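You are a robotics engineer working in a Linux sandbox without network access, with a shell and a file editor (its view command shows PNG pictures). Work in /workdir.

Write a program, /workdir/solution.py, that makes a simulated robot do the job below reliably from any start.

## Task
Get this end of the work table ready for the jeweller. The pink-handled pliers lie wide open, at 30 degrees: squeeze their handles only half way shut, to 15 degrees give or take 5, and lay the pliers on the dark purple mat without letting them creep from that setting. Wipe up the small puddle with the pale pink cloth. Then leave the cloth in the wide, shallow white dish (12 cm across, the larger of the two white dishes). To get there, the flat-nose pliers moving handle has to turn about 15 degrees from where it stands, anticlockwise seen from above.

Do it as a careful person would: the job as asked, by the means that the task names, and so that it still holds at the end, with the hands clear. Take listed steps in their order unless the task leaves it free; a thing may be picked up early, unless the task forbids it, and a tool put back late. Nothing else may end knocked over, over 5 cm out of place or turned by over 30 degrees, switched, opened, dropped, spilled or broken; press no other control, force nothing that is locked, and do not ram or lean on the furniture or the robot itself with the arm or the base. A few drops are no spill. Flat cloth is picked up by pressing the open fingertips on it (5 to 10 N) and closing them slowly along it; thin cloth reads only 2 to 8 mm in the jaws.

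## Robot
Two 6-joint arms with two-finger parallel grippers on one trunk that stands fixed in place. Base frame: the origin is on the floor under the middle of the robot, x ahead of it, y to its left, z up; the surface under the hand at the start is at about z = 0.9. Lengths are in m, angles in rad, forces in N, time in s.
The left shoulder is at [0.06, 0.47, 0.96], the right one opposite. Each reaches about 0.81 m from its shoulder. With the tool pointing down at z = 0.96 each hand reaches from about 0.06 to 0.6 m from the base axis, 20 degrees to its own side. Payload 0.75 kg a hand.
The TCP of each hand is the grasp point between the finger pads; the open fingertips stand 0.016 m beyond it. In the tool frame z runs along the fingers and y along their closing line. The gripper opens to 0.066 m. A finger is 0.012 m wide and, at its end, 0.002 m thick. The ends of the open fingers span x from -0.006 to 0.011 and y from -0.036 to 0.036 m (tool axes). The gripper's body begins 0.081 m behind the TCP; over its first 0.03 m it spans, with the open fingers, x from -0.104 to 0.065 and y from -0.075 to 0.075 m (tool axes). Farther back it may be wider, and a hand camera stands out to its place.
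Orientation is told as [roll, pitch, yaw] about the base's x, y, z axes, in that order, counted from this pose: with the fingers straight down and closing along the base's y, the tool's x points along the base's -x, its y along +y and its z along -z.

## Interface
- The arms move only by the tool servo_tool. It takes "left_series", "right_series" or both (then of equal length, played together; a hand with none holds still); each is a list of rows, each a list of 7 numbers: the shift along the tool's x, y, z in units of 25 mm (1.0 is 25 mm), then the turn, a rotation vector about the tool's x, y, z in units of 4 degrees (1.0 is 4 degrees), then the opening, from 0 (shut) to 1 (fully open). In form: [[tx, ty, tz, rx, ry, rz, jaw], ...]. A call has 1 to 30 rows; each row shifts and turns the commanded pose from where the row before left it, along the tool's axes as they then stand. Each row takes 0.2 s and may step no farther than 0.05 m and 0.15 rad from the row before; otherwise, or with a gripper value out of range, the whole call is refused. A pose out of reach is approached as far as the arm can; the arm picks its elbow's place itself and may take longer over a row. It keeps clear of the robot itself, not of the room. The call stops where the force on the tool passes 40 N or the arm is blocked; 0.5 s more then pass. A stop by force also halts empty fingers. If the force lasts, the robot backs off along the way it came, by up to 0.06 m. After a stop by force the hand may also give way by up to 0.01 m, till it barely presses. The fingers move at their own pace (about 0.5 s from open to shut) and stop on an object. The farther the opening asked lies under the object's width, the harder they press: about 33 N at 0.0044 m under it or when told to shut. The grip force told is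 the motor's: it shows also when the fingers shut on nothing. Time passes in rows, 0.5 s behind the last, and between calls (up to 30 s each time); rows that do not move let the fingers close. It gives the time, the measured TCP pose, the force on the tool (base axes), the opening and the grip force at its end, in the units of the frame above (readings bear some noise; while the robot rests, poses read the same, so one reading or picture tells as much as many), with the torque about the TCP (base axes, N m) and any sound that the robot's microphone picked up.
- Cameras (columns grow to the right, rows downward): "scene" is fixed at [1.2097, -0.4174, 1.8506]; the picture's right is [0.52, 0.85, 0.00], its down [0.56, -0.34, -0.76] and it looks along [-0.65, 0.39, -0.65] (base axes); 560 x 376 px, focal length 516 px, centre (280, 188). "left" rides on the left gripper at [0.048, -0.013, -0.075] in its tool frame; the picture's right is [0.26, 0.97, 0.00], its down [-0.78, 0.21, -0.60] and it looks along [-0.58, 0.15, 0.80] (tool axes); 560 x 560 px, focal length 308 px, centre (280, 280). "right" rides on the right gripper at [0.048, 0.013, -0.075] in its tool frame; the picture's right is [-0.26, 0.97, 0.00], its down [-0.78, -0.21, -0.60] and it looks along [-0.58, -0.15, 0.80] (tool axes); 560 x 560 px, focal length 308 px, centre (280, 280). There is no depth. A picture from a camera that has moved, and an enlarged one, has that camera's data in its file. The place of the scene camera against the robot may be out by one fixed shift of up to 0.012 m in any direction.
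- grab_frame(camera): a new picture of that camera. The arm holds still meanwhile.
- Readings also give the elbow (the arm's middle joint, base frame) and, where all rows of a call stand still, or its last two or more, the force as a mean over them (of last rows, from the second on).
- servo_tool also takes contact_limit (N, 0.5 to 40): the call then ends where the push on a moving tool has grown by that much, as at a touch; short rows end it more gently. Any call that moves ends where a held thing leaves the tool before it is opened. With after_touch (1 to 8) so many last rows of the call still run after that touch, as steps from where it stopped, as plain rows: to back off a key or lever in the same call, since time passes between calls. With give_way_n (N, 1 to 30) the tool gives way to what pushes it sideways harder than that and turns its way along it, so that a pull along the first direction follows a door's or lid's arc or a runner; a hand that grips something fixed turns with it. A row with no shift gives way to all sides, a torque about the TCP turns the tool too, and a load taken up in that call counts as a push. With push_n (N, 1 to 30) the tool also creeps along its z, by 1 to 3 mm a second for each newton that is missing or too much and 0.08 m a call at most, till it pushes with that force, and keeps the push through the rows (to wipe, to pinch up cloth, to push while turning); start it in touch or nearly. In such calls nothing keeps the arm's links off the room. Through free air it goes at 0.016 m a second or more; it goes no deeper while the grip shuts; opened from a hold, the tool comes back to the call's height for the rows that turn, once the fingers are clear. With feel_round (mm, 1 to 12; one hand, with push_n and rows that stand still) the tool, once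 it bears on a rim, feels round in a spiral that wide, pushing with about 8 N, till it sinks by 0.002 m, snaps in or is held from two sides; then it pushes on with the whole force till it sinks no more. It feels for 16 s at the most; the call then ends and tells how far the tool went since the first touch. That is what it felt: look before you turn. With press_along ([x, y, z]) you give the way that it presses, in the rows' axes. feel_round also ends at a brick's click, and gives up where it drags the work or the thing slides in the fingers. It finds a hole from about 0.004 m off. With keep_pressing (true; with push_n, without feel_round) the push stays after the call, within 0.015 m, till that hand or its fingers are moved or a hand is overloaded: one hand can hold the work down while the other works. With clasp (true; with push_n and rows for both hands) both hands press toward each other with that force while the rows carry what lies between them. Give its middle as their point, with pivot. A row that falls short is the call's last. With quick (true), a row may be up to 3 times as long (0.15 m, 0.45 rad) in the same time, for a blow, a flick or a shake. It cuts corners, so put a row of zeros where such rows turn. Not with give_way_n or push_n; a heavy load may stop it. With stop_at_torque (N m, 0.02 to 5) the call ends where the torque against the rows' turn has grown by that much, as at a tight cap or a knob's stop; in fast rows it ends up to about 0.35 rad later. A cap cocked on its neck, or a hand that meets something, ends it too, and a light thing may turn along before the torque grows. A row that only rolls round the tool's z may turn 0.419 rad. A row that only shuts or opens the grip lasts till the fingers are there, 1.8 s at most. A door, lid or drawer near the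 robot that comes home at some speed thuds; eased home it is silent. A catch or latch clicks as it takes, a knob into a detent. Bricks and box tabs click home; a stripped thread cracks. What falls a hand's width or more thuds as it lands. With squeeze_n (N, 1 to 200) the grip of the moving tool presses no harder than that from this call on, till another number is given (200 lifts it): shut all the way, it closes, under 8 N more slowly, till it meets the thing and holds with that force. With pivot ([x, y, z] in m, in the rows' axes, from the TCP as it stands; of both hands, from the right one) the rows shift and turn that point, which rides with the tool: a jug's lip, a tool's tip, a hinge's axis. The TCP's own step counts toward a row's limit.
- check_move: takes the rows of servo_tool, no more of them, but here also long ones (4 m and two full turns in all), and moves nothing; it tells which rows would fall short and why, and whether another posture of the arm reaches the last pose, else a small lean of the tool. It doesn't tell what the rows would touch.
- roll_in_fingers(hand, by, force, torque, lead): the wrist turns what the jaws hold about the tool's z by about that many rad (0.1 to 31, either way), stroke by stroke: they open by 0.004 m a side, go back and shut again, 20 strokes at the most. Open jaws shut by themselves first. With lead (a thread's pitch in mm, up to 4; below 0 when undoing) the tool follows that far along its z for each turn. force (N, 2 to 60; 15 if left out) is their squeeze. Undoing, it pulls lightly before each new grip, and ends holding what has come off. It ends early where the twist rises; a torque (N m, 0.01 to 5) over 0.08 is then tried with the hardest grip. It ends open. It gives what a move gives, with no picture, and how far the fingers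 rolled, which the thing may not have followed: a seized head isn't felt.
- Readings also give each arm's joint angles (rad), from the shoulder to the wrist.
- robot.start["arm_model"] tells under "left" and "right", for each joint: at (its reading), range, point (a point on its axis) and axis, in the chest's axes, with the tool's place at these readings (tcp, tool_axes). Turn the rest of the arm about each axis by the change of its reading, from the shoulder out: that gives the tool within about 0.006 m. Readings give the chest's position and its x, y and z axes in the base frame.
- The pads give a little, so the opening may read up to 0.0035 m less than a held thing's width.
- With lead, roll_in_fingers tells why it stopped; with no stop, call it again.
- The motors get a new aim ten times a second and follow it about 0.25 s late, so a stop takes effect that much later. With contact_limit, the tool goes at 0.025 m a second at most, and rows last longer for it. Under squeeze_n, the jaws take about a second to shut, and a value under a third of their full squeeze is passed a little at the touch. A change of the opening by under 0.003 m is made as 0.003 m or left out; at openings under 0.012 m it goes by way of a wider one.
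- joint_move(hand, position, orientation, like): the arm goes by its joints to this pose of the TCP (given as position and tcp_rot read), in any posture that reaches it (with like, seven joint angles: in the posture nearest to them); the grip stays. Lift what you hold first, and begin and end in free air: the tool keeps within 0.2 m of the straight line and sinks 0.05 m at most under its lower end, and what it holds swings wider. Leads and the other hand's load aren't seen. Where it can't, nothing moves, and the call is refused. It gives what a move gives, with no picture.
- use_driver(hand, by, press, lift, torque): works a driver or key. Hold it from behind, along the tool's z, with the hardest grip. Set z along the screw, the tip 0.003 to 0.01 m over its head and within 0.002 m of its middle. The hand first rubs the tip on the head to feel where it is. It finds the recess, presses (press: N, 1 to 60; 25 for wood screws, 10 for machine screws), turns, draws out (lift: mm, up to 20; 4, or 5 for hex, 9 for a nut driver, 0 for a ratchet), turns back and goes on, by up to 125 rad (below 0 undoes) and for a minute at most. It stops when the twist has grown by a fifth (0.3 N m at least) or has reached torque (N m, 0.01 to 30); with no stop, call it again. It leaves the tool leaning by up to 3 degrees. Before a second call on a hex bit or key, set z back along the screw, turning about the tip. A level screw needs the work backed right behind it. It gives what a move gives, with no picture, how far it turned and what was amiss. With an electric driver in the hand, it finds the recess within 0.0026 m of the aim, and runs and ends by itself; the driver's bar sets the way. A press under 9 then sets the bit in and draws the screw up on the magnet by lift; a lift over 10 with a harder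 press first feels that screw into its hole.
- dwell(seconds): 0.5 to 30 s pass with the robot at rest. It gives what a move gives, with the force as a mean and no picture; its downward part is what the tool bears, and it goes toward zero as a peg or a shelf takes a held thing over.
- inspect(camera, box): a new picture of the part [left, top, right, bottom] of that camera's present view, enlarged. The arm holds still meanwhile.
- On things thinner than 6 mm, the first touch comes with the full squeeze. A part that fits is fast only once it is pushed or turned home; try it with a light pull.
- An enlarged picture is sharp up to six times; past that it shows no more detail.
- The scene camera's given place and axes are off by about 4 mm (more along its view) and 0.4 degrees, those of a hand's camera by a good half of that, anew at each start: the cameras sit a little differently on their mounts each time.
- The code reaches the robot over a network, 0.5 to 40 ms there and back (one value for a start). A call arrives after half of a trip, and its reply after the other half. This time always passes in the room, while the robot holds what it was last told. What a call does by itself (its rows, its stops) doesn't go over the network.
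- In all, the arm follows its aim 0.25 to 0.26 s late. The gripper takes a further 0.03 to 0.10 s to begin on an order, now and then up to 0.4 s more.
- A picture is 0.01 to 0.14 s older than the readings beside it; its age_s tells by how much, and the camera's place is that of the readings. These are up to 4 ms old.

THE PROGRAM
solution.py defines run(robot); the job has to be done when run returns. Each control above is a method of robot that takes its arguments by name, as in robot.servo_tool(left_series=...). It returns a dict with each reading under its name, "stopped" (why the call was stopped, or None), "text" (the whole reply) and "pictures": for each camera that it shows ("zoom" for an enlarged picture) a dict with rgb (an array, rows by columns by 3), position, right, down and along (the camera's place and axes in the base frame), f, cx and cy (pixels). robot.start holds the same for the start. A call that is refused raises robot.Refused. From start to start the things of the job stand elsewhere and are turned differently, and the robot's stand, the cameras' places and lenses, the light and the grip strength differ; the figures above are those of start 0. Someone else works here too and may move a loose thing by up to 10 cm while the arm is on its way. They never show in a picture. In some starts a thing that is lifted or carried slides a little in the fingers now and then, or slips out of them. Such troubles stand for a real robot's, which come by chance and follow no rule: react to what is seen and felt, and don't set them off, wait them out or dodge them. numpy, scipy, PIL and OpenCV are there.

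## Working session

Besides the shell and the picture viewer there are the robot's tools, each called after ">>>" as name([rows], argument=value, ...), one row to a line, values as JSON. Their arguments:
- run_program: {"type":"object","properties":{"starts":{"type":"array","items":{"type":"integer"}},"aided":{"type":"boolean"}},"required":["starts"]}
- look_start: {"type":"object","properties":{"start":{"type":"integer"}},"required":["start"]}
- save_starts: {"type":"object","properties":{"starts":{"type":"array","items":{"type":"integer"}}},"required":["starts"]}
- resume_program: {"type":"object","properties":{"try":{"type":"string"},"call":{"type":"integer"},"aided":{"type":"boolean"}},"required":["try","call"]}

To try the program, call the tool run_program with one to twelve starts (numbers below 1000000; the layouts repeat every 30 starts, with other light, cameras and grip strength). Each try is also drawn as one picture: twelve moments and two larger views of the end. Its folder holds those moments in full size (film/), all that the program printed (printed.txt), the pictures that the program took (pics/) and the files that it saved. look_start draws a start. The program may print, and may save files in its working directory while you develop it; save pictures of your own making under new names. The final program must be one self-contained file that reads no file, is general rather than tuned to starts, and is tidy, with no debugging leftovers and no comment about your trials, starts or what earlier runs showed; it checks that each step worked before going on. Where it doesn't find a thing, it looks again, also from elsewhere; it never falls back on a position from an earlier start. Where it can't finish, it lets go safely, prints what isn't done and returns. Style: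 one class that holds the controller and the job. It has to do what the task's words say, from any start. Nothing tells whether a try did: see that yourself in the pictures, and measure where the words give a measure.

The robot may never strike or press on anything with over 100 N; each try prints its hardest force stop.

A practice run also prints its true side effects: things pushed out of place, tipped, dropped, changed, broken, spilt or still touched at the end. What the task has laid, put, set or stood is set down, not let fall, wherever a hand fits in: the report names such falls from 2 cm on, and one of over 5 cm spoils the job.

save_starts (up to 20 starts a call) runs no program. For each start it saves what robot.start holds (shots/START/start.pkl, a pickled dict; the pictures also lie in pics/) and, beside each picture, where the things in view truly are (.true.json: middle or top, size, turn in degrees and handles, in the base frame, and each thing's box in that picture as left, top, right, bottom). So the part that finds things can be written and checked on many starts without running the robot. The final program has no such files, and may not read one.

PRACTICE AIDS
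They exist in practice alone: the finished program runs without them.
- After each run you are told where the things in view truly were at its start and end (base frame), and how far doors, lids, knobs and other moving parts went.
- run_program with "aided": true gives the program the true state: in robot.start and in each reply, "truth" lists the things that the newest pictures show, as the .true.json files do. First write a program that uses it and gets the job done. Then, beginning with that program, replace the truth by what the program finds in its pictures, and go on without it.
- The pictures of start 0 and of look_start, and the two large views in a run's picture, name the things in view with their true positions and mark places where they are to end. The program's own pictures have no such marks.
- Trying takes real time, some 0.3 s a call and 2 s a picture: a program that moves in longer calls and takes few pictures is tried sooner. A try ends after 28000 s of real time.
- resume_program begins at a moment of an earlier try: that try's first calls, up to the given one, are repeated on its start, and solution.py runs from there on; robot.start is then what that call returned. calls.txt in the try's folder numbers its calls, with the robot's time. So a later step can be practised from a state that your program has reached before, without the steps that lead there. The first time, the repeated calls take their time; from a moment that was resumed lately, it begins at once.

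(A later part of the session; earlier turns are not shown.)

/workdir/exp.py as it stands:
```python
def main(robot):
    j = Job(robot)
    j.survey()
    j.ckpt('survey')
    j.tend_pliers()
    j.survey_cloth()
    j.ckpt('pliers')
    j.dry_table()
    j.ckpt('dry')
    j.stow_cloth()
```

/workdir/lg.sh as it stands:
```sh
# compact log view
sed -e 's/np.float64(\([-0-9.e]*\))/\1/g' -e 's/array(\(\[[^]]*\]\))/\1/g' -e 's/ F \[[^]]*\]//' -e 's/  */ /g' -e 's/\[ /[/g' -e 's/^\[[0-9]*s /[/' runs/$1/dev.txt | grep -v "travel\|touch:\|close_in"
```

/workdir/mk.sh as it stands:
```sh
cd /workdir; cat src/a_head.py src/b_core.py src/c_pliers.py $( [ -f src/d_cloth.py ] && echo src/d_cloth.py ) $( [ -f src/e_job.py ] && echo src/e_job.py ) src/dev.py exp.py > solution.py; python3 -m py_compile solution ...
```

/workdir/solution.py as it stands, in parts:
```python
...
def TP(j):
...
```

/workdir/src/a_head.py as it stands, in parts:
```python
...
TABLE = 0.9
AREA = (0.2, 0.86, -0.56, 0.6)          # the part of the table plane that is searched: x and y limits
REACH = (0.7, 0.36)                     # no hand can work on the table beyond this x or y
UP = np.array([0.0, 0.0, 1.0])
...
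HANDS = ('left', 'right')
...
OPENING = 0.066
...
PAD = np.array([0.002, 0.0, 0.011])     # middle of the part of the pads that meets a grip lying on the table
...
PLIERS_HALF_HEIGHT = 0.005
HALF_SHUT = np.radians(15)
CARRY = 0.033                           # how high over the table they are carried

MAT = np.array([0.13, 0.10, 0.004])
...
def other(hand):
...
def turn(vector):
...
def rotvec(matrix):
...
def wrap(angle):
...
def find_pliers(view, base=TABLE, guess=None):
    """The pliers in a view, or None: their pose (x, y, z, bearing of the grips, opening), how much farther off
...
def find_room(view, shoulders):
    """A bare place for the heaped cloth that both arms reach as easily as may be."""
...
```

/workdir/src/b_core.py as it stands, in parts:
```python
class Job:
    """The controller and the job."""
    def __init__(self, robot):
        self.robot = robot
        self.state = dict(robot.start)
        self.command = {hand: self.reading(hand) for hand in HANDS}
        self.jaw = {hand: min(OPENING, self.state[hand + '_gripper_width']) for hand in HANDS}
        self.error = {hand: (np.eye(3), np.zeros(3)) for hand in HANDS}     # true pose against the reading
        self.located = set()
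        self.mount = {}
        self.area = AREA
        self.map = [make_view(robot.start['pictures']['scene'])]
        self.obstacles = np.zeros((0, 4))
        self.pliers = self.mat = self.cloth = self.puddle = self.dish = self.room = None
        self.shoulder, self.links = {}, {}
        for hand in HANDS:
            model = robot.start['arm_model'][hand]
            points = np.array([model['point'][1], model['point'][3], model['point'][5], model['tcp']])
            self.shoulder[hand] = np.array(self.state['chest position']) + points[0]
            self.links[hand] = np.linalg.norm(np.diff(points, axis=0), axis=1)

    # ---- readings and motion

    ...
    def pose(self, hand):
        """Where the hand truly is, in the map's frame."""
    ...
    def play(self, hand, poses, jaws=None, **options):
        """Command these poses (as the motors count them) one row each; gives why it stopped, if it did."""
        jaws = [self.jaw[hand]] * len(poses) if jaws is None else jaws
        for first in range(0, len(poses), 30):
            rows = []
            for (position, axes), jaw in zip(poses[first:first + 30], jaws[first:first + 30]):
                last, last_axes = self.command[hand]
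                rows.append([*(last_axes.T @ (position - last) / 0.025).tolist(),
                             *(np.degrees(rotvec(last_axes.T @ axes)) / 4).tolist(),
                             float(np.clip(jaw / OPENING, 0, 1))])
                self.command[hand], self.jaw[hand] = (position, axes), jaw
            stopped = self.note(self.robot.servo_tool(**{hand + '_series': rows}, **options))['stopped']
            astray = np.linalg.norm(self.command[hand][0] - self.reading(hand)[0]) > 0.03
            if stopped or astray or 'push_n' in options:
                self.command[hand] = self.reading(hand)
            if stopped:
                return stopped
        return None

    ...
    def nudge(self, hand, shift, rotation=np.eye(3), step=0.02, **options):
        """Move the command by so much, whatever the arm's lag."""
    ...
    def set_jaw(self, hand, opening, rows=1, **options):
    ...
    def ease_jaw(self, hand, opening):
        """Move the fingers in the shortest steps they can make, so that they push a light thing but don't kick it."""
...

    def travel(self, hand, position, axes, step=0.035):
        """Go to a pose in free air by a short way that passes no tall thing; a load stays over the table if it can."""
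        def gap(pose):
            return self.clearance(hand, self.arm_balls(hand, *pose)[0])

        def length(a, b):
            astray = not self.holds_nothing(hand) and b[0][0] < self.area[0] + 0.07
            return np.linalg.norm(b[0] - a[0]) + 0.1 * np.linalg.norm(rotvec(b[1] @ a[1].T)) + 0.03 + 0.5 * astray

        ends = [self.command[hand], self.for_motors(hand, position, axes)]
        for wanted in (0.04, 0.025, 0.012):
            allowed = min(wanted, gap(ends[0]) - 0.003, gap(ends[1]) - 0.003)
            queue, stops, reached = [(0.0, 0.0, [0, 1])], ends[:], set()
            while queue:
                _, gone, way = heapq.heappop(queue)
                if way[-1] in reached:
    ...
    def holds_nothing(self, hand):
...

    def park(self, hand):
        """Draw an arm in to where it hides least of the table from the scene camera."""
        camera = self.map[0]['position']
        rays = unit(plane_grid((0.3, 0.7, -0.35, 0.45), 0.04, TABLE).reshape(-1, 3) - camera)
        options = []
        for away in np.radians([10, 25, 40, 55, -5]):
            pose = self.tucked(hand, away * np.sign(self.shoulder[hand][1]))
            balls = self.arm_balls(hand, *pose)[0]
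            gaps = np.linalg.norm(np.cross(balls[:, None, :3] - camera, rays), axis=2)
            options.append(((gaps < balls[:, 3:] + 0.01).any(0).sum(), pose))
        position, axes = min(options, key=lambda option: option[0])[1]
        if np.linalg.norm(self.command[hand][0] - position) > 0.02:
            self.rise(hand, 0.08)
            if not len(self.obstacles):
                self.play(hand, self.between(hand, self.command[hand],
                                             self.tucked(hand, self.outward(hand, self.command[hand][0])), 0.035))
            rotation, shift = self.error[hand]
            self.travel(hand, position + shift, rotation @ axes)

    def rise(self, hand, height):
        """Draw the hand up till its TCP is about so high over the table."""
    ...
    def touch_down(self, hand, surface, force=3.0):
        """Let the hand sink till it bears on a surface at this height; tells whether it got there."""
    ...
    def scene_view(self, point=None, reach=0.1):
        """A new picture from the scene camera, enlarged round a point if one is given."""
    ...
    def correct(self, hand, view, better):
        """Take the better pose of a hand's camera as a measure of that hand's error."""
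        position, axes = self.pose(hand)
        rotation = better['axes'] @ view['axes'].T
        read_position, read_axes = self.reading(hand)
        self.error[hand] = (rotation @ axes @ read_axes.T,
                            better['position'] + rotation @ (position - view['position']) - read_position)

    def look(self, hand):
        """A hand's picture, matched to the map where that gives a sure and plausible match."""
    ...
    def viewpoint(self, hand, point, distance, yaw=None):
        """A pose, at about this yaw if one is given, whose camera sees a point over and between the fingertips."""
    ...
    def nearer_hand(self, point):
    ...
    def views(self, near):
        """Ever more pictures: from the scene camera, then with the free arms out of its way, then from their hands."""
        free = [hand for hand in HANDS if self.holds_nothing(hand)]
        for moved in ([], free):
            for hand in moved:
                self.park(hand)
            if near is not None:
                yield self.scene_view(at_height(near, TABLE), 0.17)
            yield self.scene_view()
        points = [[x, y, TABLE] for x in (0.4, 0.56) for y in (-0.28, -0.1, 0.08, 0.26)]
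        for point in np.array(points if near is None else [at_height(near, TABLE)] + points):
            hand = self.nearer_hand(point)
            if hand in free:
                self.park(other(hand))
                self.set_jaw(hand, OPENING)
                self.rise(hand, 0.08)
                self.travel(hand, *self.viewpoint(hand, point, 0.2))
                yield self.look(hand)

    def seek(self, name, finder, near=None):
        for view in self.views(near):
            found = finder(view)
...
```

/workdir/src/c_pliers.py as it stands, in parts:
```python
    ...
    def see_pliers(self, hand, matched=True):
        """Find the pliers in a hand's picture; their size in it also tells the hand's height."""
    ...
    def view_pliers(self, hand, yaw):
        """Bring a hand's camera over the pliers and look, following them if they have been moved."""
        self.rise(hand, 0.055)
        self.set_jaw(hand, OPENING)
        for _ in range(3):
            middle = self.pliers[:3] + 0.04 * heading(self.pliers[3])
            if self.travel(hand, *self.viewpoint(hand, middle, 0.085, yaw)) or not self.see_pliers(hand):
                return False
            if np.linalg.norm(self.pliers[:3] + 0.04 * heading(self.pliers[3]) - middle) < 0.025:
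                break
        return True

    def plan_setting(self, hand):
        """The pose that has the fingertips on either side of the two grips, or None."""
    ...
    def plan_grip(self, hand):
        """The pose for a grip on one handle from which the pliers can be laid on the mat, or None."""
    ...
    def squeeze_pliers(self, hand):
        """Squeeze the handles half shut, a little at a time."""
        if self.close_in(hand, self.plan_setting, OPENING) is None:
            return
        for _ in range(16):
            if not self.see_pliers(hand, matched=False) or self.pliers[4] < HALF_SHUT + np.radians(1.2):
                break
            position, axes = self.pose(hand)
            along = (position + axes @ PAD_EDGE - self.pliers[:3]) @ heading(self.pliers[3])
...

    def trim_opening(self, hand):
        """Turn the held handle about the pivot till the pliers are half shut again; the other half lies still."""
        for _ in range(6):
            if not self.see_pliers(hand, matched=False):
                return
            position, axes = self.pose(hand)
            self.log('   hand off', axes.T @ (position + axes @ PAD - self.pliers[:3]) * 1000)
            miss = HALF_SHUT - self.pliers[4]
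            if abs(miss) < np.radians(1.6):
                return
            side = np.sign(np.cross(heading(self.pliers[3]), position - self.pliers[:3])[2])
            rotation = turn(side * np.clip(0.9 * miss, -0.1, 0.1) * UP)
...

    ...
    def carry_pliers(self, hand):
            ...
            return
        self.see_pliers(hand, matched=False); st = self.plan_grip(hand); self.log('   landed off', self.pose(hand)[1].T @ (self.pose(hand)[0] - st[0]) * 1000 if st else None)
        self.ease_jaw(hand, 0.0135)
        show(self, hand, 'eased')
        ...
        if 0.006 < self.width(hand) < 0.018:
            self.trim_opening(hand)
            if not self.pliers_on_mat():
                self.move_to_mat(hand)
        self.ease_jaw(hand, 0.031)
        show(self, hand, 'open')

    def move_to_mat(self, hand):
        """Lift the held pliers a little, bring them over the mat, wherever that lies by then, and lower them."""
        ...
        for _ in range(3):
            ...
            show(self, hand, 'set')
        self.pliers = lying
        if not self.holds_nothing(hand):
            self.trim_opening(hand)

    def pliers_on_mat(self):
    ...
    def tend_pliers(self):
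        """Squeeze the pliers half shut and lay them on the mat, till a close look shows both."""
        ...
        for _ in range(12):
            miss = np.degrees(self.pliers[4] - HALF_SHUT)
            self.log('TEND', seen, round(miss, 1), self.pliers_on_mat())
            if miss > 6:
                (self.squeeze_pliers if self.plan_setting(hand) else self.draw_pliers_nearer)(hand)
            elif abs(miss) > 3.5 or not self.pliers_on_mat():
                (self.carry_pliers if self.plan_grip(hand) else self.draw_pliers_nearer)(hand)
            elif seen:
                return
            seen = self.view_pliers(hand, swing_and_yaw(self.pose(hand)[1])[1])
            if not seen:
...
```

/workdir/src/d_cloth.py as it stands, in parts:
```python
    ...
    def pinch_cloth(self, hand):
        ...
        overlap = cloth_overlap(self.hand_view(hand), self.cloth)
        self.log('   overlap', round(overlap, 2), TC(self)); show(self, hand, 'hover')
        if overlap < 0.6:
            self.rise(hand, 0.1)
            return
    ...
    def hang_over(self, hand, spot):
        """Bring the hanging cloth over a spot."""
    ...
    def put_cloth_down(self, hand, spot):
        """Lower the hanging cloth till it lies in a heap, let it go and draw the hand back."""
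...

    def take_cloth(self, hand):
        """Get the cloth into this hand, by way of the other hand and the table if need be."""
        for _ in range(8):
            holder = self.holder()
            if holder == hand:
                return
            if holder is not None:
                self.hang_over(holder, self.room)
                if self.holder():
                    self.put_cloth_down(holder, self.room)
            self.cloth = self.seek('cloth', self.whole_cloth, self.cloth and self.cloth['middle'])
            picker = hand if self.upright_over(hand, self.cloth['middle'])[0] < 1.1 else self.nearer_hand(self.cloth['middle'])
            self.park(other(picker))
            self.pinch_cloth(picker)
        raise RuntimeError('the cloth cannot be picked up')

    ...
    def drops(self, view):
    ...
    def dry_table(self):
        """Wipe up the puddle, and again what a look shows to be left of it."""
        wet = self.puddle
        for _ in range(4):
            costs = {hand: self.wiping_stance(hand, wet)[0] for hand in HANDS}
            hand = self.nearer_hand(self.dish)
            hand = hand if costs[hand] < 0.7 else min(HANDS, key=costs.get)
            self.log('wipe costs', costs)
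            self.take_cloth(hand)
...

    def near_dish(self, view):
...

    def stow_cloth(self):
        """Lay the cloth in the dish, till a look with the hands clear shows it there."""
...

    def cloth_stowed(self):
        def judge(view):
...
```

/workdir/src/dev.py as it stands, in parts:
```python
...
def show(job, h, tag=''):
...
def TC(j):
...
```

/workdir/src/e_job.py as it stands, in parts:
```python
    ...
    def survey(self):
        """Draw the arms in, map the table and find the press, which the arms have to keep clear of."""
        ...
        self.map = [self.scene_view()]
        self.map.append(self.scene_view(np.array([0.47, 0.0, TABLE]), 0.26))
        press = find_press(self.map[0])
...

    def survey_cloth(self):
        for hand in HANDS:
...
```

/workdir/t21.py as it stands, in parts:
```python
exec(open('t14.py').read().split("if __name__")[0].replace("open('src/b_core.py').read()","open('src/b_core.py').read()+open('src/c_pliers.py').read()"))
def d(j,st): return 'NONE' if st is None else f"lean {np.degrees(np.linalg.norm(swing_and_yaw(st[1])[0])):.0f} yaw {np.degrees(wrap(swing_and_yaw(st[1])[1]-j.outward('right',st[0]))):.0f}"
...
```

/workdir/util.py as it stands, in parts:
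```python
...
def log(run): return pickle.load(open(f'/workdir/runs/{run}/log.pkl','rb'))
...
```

```bash
cd /workdir && python3 -c "
from util import *
L=log('019_start0')
for i in range(97,105):
    for o in L[i][2].get('truth',[]):
        if 'pliers' in o['name']: print(i,{k:v for k,v in o.items() if k in('centre','yaw','tilt','now','pivot')},end=' ')
    print()
"; grep -h "gripped" runs/01[5-9]_start*/dev.txt | sed 's/.*swing/swing/' | sed 's/F \[[^]]*\]//' | cut -c1-150; cat runs/019_start0/calls.txt | sed -n 100,106p | cut -c1-200; ls runs/019_start0
```

```text
97 {'centre': [0.501, -0.031, 0.905], 'pivot': [0.51, -0.072, 0.905], 'now': 16.5} 97 {'centre': [0.486, -0.063, 0.905], 'yaw': -43.0, 'tilt': 0} 
98 {'centre': [0.501, -0.031, 0.905], 'pivot': [0.51, -0.072, 0.905], 'now': 16.5} 98 {'centre': [0.486, -0.063, 0.905], 'yaw': -43.0, 'tilt': 0} 
99 {'centre': [0.501, -0.03, 0.908], 'pivot': [0.511, -0.071, 0.905], 'now': 14.5} 99 {'centre': [0.487, -0.061, 0.905], 'yaw': -44.0, 'tilt': 4} 
100 {'centre': [0.501, -0.03, 0.908], 'pivot': [0.511, -0.071, 0.905], 'now': 14.5} 100 {'centre': [0.487, -0.061, 0.905], 'yaw': -44.0, 'tilt': 4} 
101 {'centre': [0.501, -0.03, 0.908], 'pivot': [0.511, -0.071, 0.905], 'now': 14.5} 101 {'centre': [0.487, -0.061, 0.905], 'yaw': -44.0, 'tilt': 4} 
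102 {'centre': [0.495, -0.036, 0.912], 'pivot': [0.505, -0.078, 0.911], 'now': 14.4} 102 {'centre': [0.481, -0.068, 0.912], 'yaw': -44.0, 'tilt': 2} 
103 {'centre': [0.496, -0.032, 0.905], 'pivot': [0.503, -0.075, 0.905], 'now': 21.1} 103 {'centre': [0.479, -0.066, 0.905], 'yaw': -41.0, 'tilt': 0} 
104 {'centre': [0.496, -0.032, 0.905], 'pivot': [0.503, -0.075, 0.905], 'now': 21.1} 104 {'centre': [0.479, -0.066, 0.905], 'yaw': -41.0, 'tilt': 0} 
swing [24.4  1.7] yaw -86.9  w 13.6 g 22.5 TRUE piv [0.496, -0.089, 0.905] open 17.7 yaw -100.0 tilt 0
swing [ 0.2 -0.2] yaw -3.5  w 14.0 g 23.6 TRUE piv [0.337, -0.167, 0.909] open 10.7 yaw 26.0 tilt 0
swing [24.7  1.5] yaw -85.7  w 13.3 g 33.2 TRUE piv [0.501, -0.088, 0.905] open 16.1 yaw -99.0 tilt 0
swing [ 0.1 -0.3] yaw -112.3  w 13.4 g 33.0 TRUE piv [0.545, -0.322, 0.905] open 14.2 yaw -85.0 tilt 0
swing [ 2.7 -6.5] yaw -29.6  w 13.3 g 32.4 TRUE piv [0.511, -0.071, 0.905] open 14.5 yaw -44.0 tilt 4
swing [ 1.3 -0.7] yaw -63.2  w 13.6 g 25.8 TRUE piv [0.467, -0.095, 0.905] open 13.7 yaw -78.0 tilt 0
swing [ 0.5 -0.7] yaw -178.6  w 13.5 g 32.4 TRUE piv [0.473, -0.183, 0.905] open 16.5 yaw -149.0 tilt 0
swing [18.9 -6.4] yaw -110.0  w 13.4 g 33.4 TRUE piv [0.555, -0.19, 0.905] open 18.9 yaw -121.0 tilt 0
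100 104.8 s servo_tool
101 104.8 s grab_frame
102 106.8 s servo_tool
103 108.8 s servo_tool
104 115.5 s servo_tool
105 116.4 s servo_tool
106 117.4 s servo_tool
calls.txt
ckpt_survey.pkl
dev.txt
film
film.png
log.pkl
pics
printed.txt
solution.py
```

```bash
cd /workdir && sh lg.sh 019_start39 | sed -n '/landed off/,/CKPT pliers/p' | grep -v "glide\|hand off" | cut -c1-200 | head -60
```

```text
[#68] landed off [0.5 0.4 -1.7]
 STOP 68 servo_tool stopped in row 18 (right hand): the held thing left the tool; the commanded pose is now the measured one
[#69] eased p [573.6 -138.3 916.3] swing [18.9 -6.4] yaw -110.0 w 13.4 g 32.6 TRUE piv [0.555, -0.19, 0.905] open 18.9 yaw -121.0 tilt 0
[#70] gripped p [573.6 -138.3 916.3] swing [18.9 -6.4] yaw -110.0 w 13.4 g 33.4 TRUE piv [0.555, -0.19, 0.905] open 18.9 yaw -121.0 tilt 0
[#71] pliers ([565.4, -178.8, 905. , 48.1, 19.9], 1.014, 0.84, 0.68) TRUE [0.555, -0.19, 0.905] open 18.9 yaw -121.0 tilt 0
[#72] trimmed p [577.5 -138.2 918.2] swing [18.3 -7.9] yaw -114.1 w 13.4 g 32.5 TRUE piv [0.556, -0.19, 0.905] open 17.2 yaw -125.0 tilt 0
[#73] pliers ([565.9, -179. , 905. , 45.1, 18.3], 0.999, 0.84, 0.68) TRUE [0.556, -0.19, 0.905] open 17.2 yaw -125.0 tilt 0
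[#74] trimmed p [578.9 -138.4 918.2] swing [17.9 -8.7] yaw -116.9 w 13.4 g 33.1 TRUE piv [0.556, -0.19, 0.905] open 16.9 yaw -128.0 tilt 0
[#75] pliers ([566.1, -178.2, 905. , 42.2, 18.5], 1.006, 0.83, 0.68) TRUE [0.556, -0.19, 0.905] open 16.9 yaw -128.0 tilt 0
[#76] trimmed p [581.2 -138.3 919.3] swing [17.1 -9.7] yaw -120.2 w 13.4 g 33.2 TRUE piv [0.555, -0.189, 0.905] open 16.9 yaw -132.0 tilt 0
[#77] pliers ([565.2, -178.1, 905. , 39.1, 18.3], 0.992, 0.84, 0.68) TRUE [0.555, -0.189, 0.905] open 16.9 yaw -132.0 tilt 0
[#78] trimmed p [583.4 -140.4 918.6] swing [16.4 -10.6] yaw -123.3 w 13.4 g 32.8 TRUE piv [0.556, -0.19, 0.906] open 16.9 yaw -135.0 tilt 1
[#79] pliers ([565. , -179.7, 905. , 36. , 17.6], 0.99, 0.85, 0.68) TRUE [0.556, -0.19, 0.906] open 16.9 yaw -135.0 tilt 1
[#80] trimmed p [584.9 -141. 917.4] swing [16.1 -11.4] yaw -125.6 w 13.4 g 33.4 TRUE piv [0.556, -0.189, 0.905] open 16.9 yaw -137.0 tilt 0
[#81] pliers ([565.8, -178.8, 905. , 33.6, 17.9], 1.005, 0.85, 0.68) TRUE [0.556, -0.189, 0.905] open 16.9 yaw -137.0 tilt 0
[#82] trimmed p [586.6 -140.8 917.9] swing [15.7 -12.1] yaw -128.3 w 13.4 g 33.3 TRUE piv [0.556, -0.188, 0.905] open 16.9 yaw -140.0 tilt 0
[#84] lifted p [584.6 -142. 950. ] swing [14.8 -11.1] yaw -128.4 w 13.4 g 33.1 TRUE piv [0.554, -0.19, 0.938] open 16.9 yaw -140.0 tilt 1
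[#101] mat [364.1 -283.1 904. 175.2] TRUE [0.357, -0.294, 0.904] -5.0
[#101] mat [364.2 -284.9 904. 172.6] TRUE [0.357, -0.294, 0.904] -5.0
[#107] set p [343.8 -301.6 917.3] swing [-3.3 18. ] yaw 11.3 w 13.4 g 33.5 TRUE piv [0.376, -0.297, 0.911] open 16.8 yaw -1.0 tilt 2
[#108] pliers ([386.2, -287.9, 909. , 170.2, 15.1], 1.002, 0.9, 0.65) TRUE [0.376, -0.297, 0.911] open 16.8 yaw -1.0 tilt 2
[#109] open p [342.5 -299.7 916.4] swing [-3.1 18.1] yaw 11.4 w 30.8 g 0.0 TRUE piv [0.375, -0.3, 0.909] open 17.9 yaw 0.0 tilt 0
[#114] look right 0.63 True error [0.3 4. 2.6] [10.2 2.8 0.7]
[#114] pliers ([382.8, -289.9, 909. , 171.8, 18.3], 0.992, 0.96, 1.0) TRUE [0.375, -0.3, 0.909] open 17.9 yaw 0.0 tilt 0
[#116] mat [363.9 -286.6 904. 174.2] TRUE [0.357, -0.297, 0.904] -6.0
[#116] mat [363.4 -287.3 904. 174.7] TRUE [0.357, -0.297, 0.904] -6.0
[#116] TEND True 3.3 True
[#121] puddle [553.9 -59.8 900. ] 20.96 dish [648.3 170. 904. ] room [388. -2. 900.]
[#121] CKPT pliers call 120
```

```bash
cd /workdir && python3 - <<'EOF'
import re
def sub(path, old, new, n=1):
    t=open(path).read(); assert t.count(old)>=1,(path,old); assert n!=1 or t.count(old)==1,(path,old,t.count(old)); open(path,'w').write(t.replace(old,new))
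B='src/b_core.py'; C='src/c_pliers.py'; D='src/d_cloth.py'
sub(B,'''        """Command these poses (as the motors count them) one row each; gives why it stopped, if it did."""
        jaws = [self.jaw[hand]] * len(poses) if jaws is None else jaws
        for first in range(0, len(poses), 30):
            rows = []
            for (position, axes), jaw in zip(poses[first:first + 30], jaws[first:first + 30]):
                last, last_axes = self.command[hand]
                rows.append([*(last_axes.T @ (position - last) / 0.025).tolist(),
                             *(np.degrees(rotvec(last_axes.T @ axes)) / 4).tolist(),
                             float(np.clip(jaw / OPENING, 0, 1))])
                self.command[hand], self.jaw[hand] = (position, axes), jaw
''','''        """Command these poses (as the motors count them), one row each or as few as a row's limits allow;
        gives why it stopped, if it did."""
        pending = list(zip(poses, [self.jaw[hand]] * len(poses) if jaws is None else jaws))
        while pending:
            rows = []
            while pending and len(rows) < 30:
                (position, axes), self.jaw[hand] = pending[0]
                last, last_axes = self.command[hand]
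                shift, rotation = position - last, rotvec(last_axes.T @ axes)
                excess = max(np.linalg.norm(shift) / 0.048, np.linalg.norm(rotation) / 0.145)
                if excess > 1:
                    shift, rotation = shift / excess, rotation / excess
                else:
                    pending.pop(0)
                rows.append([*(last_axes.T @ shift / 0.025).tolist(), *(np.degrees(rotation) / 4).tolist(),
                             float(np.clip(self.jaw[hand] / OPENING, 0, 1))])
                self.command[hand] = last + shift, last_axes @ turn(rotation)
''')
sub(B,"self.error[hand] = (rotation @ axes @ read_axes.T,","self.error[hand] = (turn(rotvec(rotation @ axes @ read_axes.T)),")
sub(B,'''    def travel(self, hand, position, axes, step=0.035):
        """Go to a pose in free air by a short way that passes no tall thing; a load stays over the table if it can."""
''','''    def travel(self, hand, position, axes, step=0.035):
        """Go to a pose over the table, with the other arm out of the way."""
        self.park(other(hand))
        return self.route(hand, position, axes, step)

    def route(self, hand, position, axes, step=0.035):
        """Go to a pose in free air by a short way that passes no tall thing; a load stays over the table if it can."""
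''')
sub(B,'''    def park(self, hand):
        """Draw an arm in to where it hides least of the table from the scene camera."""
        camera = self.map[0]['position']
''','''    def resting_pose(self, hand):
        """The drawn-in pose in which an arm hides least of the table from the scene camera."""
        camera = self.map[0]['position']
''')
sub(B,'''        position, axes = min(options, key=lambda option: option[0])[1]
        if np.linalg.norm(self.command[hand][0] - position) > 0.02:
''','''        return min(options, key=lambda option: option[0])[1]

    def park(self, hand):
        position, axes = self.rest[hand]
        if np.linalg.norm(self.command[hand][0] - position) > 0.03:
''')
sub(B,"            self.travel(hand, position + shift, rotation @ axes)\n","            self.route(hand, position + shift, rotation @ axes)\n")
sub(B,'''            self.links[hand] = np.linalg.norm(np.diff(points, axis=0), axis=1)
''','''            self.links[hand] = np.linalg.norm(np.diff(points, axis=0), axis=1)
        self.rest = {hand: self.resting_pose(hand) for hand in HANDS}
''')
sub(B,'''        """Ever more pictures: from the scene camera, then with the free arms out of its way, then from their hands."""
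        free = [hand for hand in HANDS if self.holds_nothing(hand)]
        for moved in ([], free):
''','''        """Ever more pictures: from the scene camera, then with the arms out of its way, then from the hands."""
        for moved in ((), HANDS):
''')
sub(B,'''            hand = self.nearer_hand(point)
            if hand in free:
                self.park(other(hand))
                self.set_jaw(hand, OPENING)
                self.rise(hand, 0.08)
                self.travel(hand, *self.viewpoint(hand, point, 0.2))
                yield self.look(hand)

    def seek(self, name, finder, near=None):
''','''            hand = self.nearer_hand(point)
            self.rise(hand, 0.08)
            self.set_jaw(hand, OPENING)
            self.travel(hand, *self.viewpoint(hand, point, 0.2))
            yield self.look(hand)

    def seek(self, name, finder, near=None):
        """Look for a thing, with both hands free, till the finder has it."""
''')
# pliers
sub(C,'''    def trim_opening(self, hand):
        """Turn the held handle about the pivot till the pliers are half shut again; the other half lies still."""
        for _ in range(6):
            if not self.see_pliers(hand, matched=False):
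                return
            position, axes = self.pose(hand)
            self.log('   hand off', axes.T @ (position + axes @ PAD - self.pliers[:3]) * 1000)
            miss = HALF_SHUT - self.pliers[4]
            if abs(miss) < np.radians(1.6):
                return
''','''    def trim_opening(self, hand, within):
        """Turn the held handle about the pivot till the pliers are half shut again, while the other half lies still."""
        before = self.pliers
        for turns in range(6):
            if not self.see_pliers(hand, matched=False):
                return
            position, axes = self.pose(hand)
            miss = HALF_SHUT - self.pliers[4]
            dragged = abs(wrap(self.pliers[3] - before[3])) - abs(self.pliers[4] - before[4]) / 2
            if abs(miss) < within or turns and dragged > np.radians(2):
                return
            before = self.pliers
''')
sub(C,"self.pliers[4] < HALF_SHUT + np.radians(1.2):","self.pliers[4] < HALF_SHUT + np.radians(2):")
sub(C,'''        self.see_pliers(hand, matched=False); st = self.plan_grip(hand); self.log('   landed off', self.pose(hand)[1].T @ (self.pose(hand)[0] - st[0]) * 1000 if st else None)
''','')
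sub(C,'''            self.trim_opening(hand)
            if not self.pliers_on_mat():
                self.move_to_mat(hand)
''','''            if not self.pliers_on_mat():
                self.trim_opening(hand, np.radians(3.5))
                self.move_to_mat(hand)
            if not self.holds_nothing(hand):
                self.trim_opening(hand, np.radians(2))
''')
sub(C,'''        self.pliers = lying
        if not self.holds_nothing(hand):
            self.trim_opening(hand)
''','''        self.pliers = lying
''')
sub(C,'''        for _ in range(3):
            short = held[0][2] + CARRY - self.pose(hand)[0][2]
            if not lost and short > 0.003:
                lost = self.nudge(hand, short * UP, step=0.006)
''','''        for _ in range(6):
            short = held[0][2] + CARRY - self.pose(hand)[0][2]
            if not lost and short > 0.004:
                lost = self.nudge(hand, min(short, 0.01) * UP, step=0.005)
''')
sub(C,"            if miss > 6:\n","            if miss > 3.5:\n")
sub(C,"            elif abs(miss) > 3.5 or not self.pliers_on_mat():\n","            elif miss < -3.5 or not self.pliers_on_mat():\n")
# cloth
sub(D,'''        self.log('   overlap', round(overlap, 2), TC(self)); show(self, hand, 'hover')
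''','''        self.log('   overlap', round(overlap, 2), TC(self))
        show(self, hand, 'hover')
''')
sub(D,'''    def take_cloth(self, hand):
        """Get the cloth into this hand, by way of the other hand and the table if need be."""
        for _ in range(8):
            holder = self.holder()
            if holder == hand:
                return
            if holder is not None:
                self.hang_over(holder, self.room)
                if self.holder():
                    self.put_cloth_down(holder, self.room)
            self.cloth =''','''    def put_cloth_aside(self):
        """Free the hand that holds the cloth, if one does."""
        if self.holder():
            self.hang_over(self.holder(), self.room)
        if self.holder():
            self.put_cloth_down(self.holder(), self.room)

    def take_cloth(self, hand):
        """Get the cloth into this hand, by way of the other hand and the table if need be."""
        for _ in range(8):
            if self.holder() == hand:
                return
            self.put_cloth_aside()
            self.cloth =''')
sub(D,'''            self.park(other(picker))
''','')
sub(D,'''            hand = self.nearer_hand(self.dish)
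            hand = hand if costs[hand] < 0.7 else min(HANDS, key=costs.get)
''','''            stower = self.nearer_hand(self.dish)
            hand = stower if costs[stower] < 0.7 else min(HANDS, key=costs.get)
''')
sub(D,'''            if self.holder():
                self.hang_over(hand, self.room)
            wet = self.seek('place of the puddle', self.drops, self.puddle.mean(0))
''','''            wet = None
            if self.holder() == stower:
                self.hang_over(stower, self.room)
                wet = self.drops(self.scene_view(self.puddle.mean(0), 0.17))
            if wet is None:
                self.put_cloth_aside()
                wet = self.seek('place of the puddle', self.drops, self.puddle.mean(0))
''')
t=open(D).read()
a=t.index("    def stow_cloth(self):"); b=t.index("    def cloth_stowed(self):")
t=t[:a]+'''    def hang_over_dish(self, hand):
        """Bring the cloth over the dish, following that if it has been moved; tells whether it hangs there."""
        for _ in range(4):
            self.hang_over(hand, self.dish)
            aimed, seen = self.dish, self.near_dish(self.scene_view(self.dish, 0.19))
            if seen is None:
                self.hang_over(hand, self.room)
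                seen = self.near_dish(self.scene_view(aimed, 0.19))
                if seen is None:
                    return False
                self.hang_over(hand, seen)
            self.dish = seen
            if np.linalg.norm(seen - aimed) < 0.012 or not self.holder():
                break
        return self.holder() == hand

    def stow_cloth(self):
        """Lay the cloth in the dish, till a look with the hands clear shows it there."""
        for _ in range(5):
            hand = self.nearer_hand(self.dish)
            self.take_cloth(hand)
            if self.hang_over_dish(hand):
                self.put_cloth_down(hand, self.dish)
            self.put_cloth_aside()
            if self.cloth_stowed():
                return
        raise RuntimeError('the cloth does not lie well in the dish')

'''+t[b:]
open(D,'w').write(t)
EOF
grep -n "dish" runs/019_start{11,12,39}/dev.txt | cut -c1-170
```

```text
runs/019_start11/dev.txt:95:[126s #105] puddle [488.8  34.6 900. ] 24.76 dish [594.8 303.1 904. ] room [332.   6. 900.]
runs/019_start11/dev.txt:118:[182s #129]    dish [594.6 303.3 904. ] TRUE [0.601, 0.301, 0.904]
runs/019_start11/dev.txt:121:[196s #135]    dish [594.6 303.2 904. ] TRUE [0.601, 0.301, 0.904]
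runs/019_start12/dev.txt:97:[125s #102] puddle [495.2 -84.6 900. ] 24.16 dish [589.  156.3 904. ] room [326.   0. 900.]
runs/019_start12/dev.txt:137:[234s #162]    dish [588.8 155.9 904. ] TRUE [0.592, 0.173, 0.904]
runs/019_start12/dev.txt:140:[250s #170]    dish None TRUE [0.592, 0.173, 0.904]
runs/019_start12/dev.txt:141:[250s #171]    dish None TRUE [0.592, 0.173, 0.904]
runs/019_start12/dev.txt:142:[250s #172]    dish None TRUE [0.592, 0.173, 0.904]
runs/019_start12/dev.txt:143:[250s #173]    dish None TRUE [0.592, 0.173, 0.904]
runs/019_start12/dev.txt:146:[255s #177]    dish [590.7 156.1 904. ] TRUE [0.592, 0.173, 0.904]
runs/019_start39/dev.txt:121:[156s #121] puddle [553.9 -59.8 900. ] 20.96 dish [648.3 170.  904. ] room [388.  -2. 900.]
runs/019_start39/dev.txt:157:[248s #165]    dish [648.3 169.8 904. ] TRUE [0.641, 0.16, 0.904]
runs/019_start39/dev.txt:160:[263s #172]    dish [648.2 169.8 904. ] TRUE [0.641, 0.16, 0.904]
```

```bash
cd /workdir && python3 - <<'EOF'
def sub(path, old, new, n=1):
    t=open(path).read(); assert t.count(old)>=1,(path,old); assert n!=1 or t.count(old)==1,(path,old,t.count(old)); open(path,'w').write(t.replace(old,new))
B='src/b_core.py'; C='src/c_pliers.py'; D='src/d_cloth.py'; E='src/e_job.py'
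sub(C,'''            miss = np.degrees(self.pliers[4] - HALF_SHUT)
            self.log('TEND', seen, round(miss, 1), self.pliers_on_mat())
            if miss > 3.5:
                (self.squeeze_pliers if self.plan_setting(hand) else self.draw_pliers_nearer)(hand)
            elif miss < -3.5 or not self.pliers_on_mat():
                (self.carry_pliers if self.plan_grip(hand) else self.draw_pliers_nearer)(hand)
            elif seen:
                return
''','''            miss, placed = self.pliers[4] - HALF_SHUT, self.pliers_on_mat()
            self.log('TEND', seen, round(np.degrees(miss), 1), placed)
            if seen or not placed:
                if miss > LEEWAY:
                    (self.squeeze_pliers if self.plan_setting(hand) else self.draw_pliers_nearer)(hand)
                elif miss < -LEEWAY or not placed:
                    (self.carry_pliers if self.plan_grip(hand) else self.draw_pliers_nearer)(hand)
                else:
                    return
''')
sub(C,"self.trim_opening(hand, np.radians(3.5))","self.trim_opening(hand, LEEWAY)")
sub('src/a_head.py',"HALF_SHUT = np.radians(15)\n","HALF_SHUT = np.radians(15)\nLEEWAY = np.radians(3.5)                # of the five degrees allowed, what may be used up as seen by a camera\n")
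t=open(C).read()
t+='''
    def check_pliers(self):
        """Look at the pliers once more, and tend them again if they or the mat have been moved since."""
        self.mat = self.seek('mat', find_mat, self.mat)
        self.pliers = self.seek('pliers', lambda view: find_pliers(view, self.mat[2]), self.pliers)['pose']
        self.log('CHECK', self.pliers * [1000, 1000, 1000, 57.3, 57.3], self.pliers_on_mat(), TP(self))
        if not self.pliers_on_mat() or abs(self.pliers[4] - HALF_SHUT) > 1.2 * LEEWAY:
            self.tend_pliers()
'''
open(C,'w').write(t)
sub(D,'''        """Wipe up the puddle, and again what a look shows to be left of it."""
        wet = self.puddle
''','''        """Wipe up the puddle, and again what a look shows to be left of it."""
        self.survey_again()
        wet = self.puddle
''')
t=open(E).read()
a=t.index("    def survey_cloth(self):")
t=t[:a]+'''    def survey_again(self):
        """With the pliers out of the way, map the table anew and find the puddle, the dish and room for the cloth."""
        for hand in HANDS:
            self.park(hand)
        self.map[1:] = [self.scene_view(MIDDLE, 0.26)]
        self.room = find_room(self.scene_view(), list(self.shoulder.values()))
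        self.puddle = self.seek('puddle', find_puddle)
        self.dish = self.seek('dish', find_dish)
        self.log('puddle', self.puddle.mean(0) * 1000, len(self.puddle) * 0.04, 'dish', self.dish * 1000, 'room', self.room * 1000)

    def let_go(self):
        """Set down what a hand holds and draw the hands up."""
        for hand in HANDS:
            if not self.holds_nothing(hand):
                self.touch_down(hand, TABLE)
                self.ease_jaw(hand, 0.031)
            self.rise(hand, 0.15)

    def work(self):
        """Take the steps in their order, each of which checks its result, and tell what is left undone."""
        steps = [(self.tend_pliers, 'laying the pliers half shut on the mat'),
                 (self.dry_table, 'wiping up the puddle'),
                 (self.stow_cloth, 'leaving the cloth in the dish'),
                 (self.check_pliers, 'making sure that the pliers still lie half shut on the mat')]
        try:
            self.survey()
            while steps:
                self.ckpt(steps[0][0].__name__)
                steps[0][0]()
                steps.pop(0)
            for hand in HANDS:
                self.park(hand)
        except Exception as trouble:
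            self.log(__import__('traceback').format_exc())
            print(f'Stopped: {trouble}. Not done: {"; ".join(name for _, name in steps) or "drawing the arms in"}.')
            self.let_go()
        else:
            print('Done: the pliers lie half shut on the mat, the table is dry and the cloth is in the dish.')


def run(robot):
    Job(robot).work()
'''
t=t.replace("self.scene_view(np.array([0.47, 0.0, TABLE]), 0.26)","self.scene_view(MIDDLE, 0.26)")
open(E,'w').write(t)
sub('src/a_head.py',"REACH = (0.7, 0.36) ","MIDDLE = np.array([0.47, 0.0, TABLE])   # the middle of what the hands reach\nREACH = (0.7, 0.36) ")
open('exp.py','w').write('''def main(robot):
    Job(robot).work()
''')
EOF
cat > final.py <<'EOF'
"""Build the final solution.py: the sources without their logging lines."""
import re
text=''.join(open(f'/workdir/src/{n}.py').read() for n in ('a_head','b_core','c_pliers','d_cloth','e_job'))
text=''.join(l for l in text.splitlines(True) if not re.match(r'\s*(self\.log\(|show\(self|self\.ckpt\()',l))
open('/workdir/solution.py','w').write(text)
compile(text,'solution.py','exec')
print(len(text.splitlines()),'lines; longest',max(map(len,text.splitlines())))
EOF
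python3 final.py; python3 -m pyflakes solution.py 2>&1 | head; sh mk.sh; tail -c 300 solution.py
```

```text
1447 lines; longest 130
python3.13: No module named pyflakes

def TC(j):
    m = T(j, 'polishing cloth', 'name')
    return '' if m is None else f"TRUE {m.get('centre') or m.get('top')} {m.get('size')}"
def TD(j):
    m = T(j, 'drip dish', 'name')
    return '' if m is None else f"TRUE {m.get('centre') or m.get('top')}"
def main(robot):
    Job(robot).work()
```

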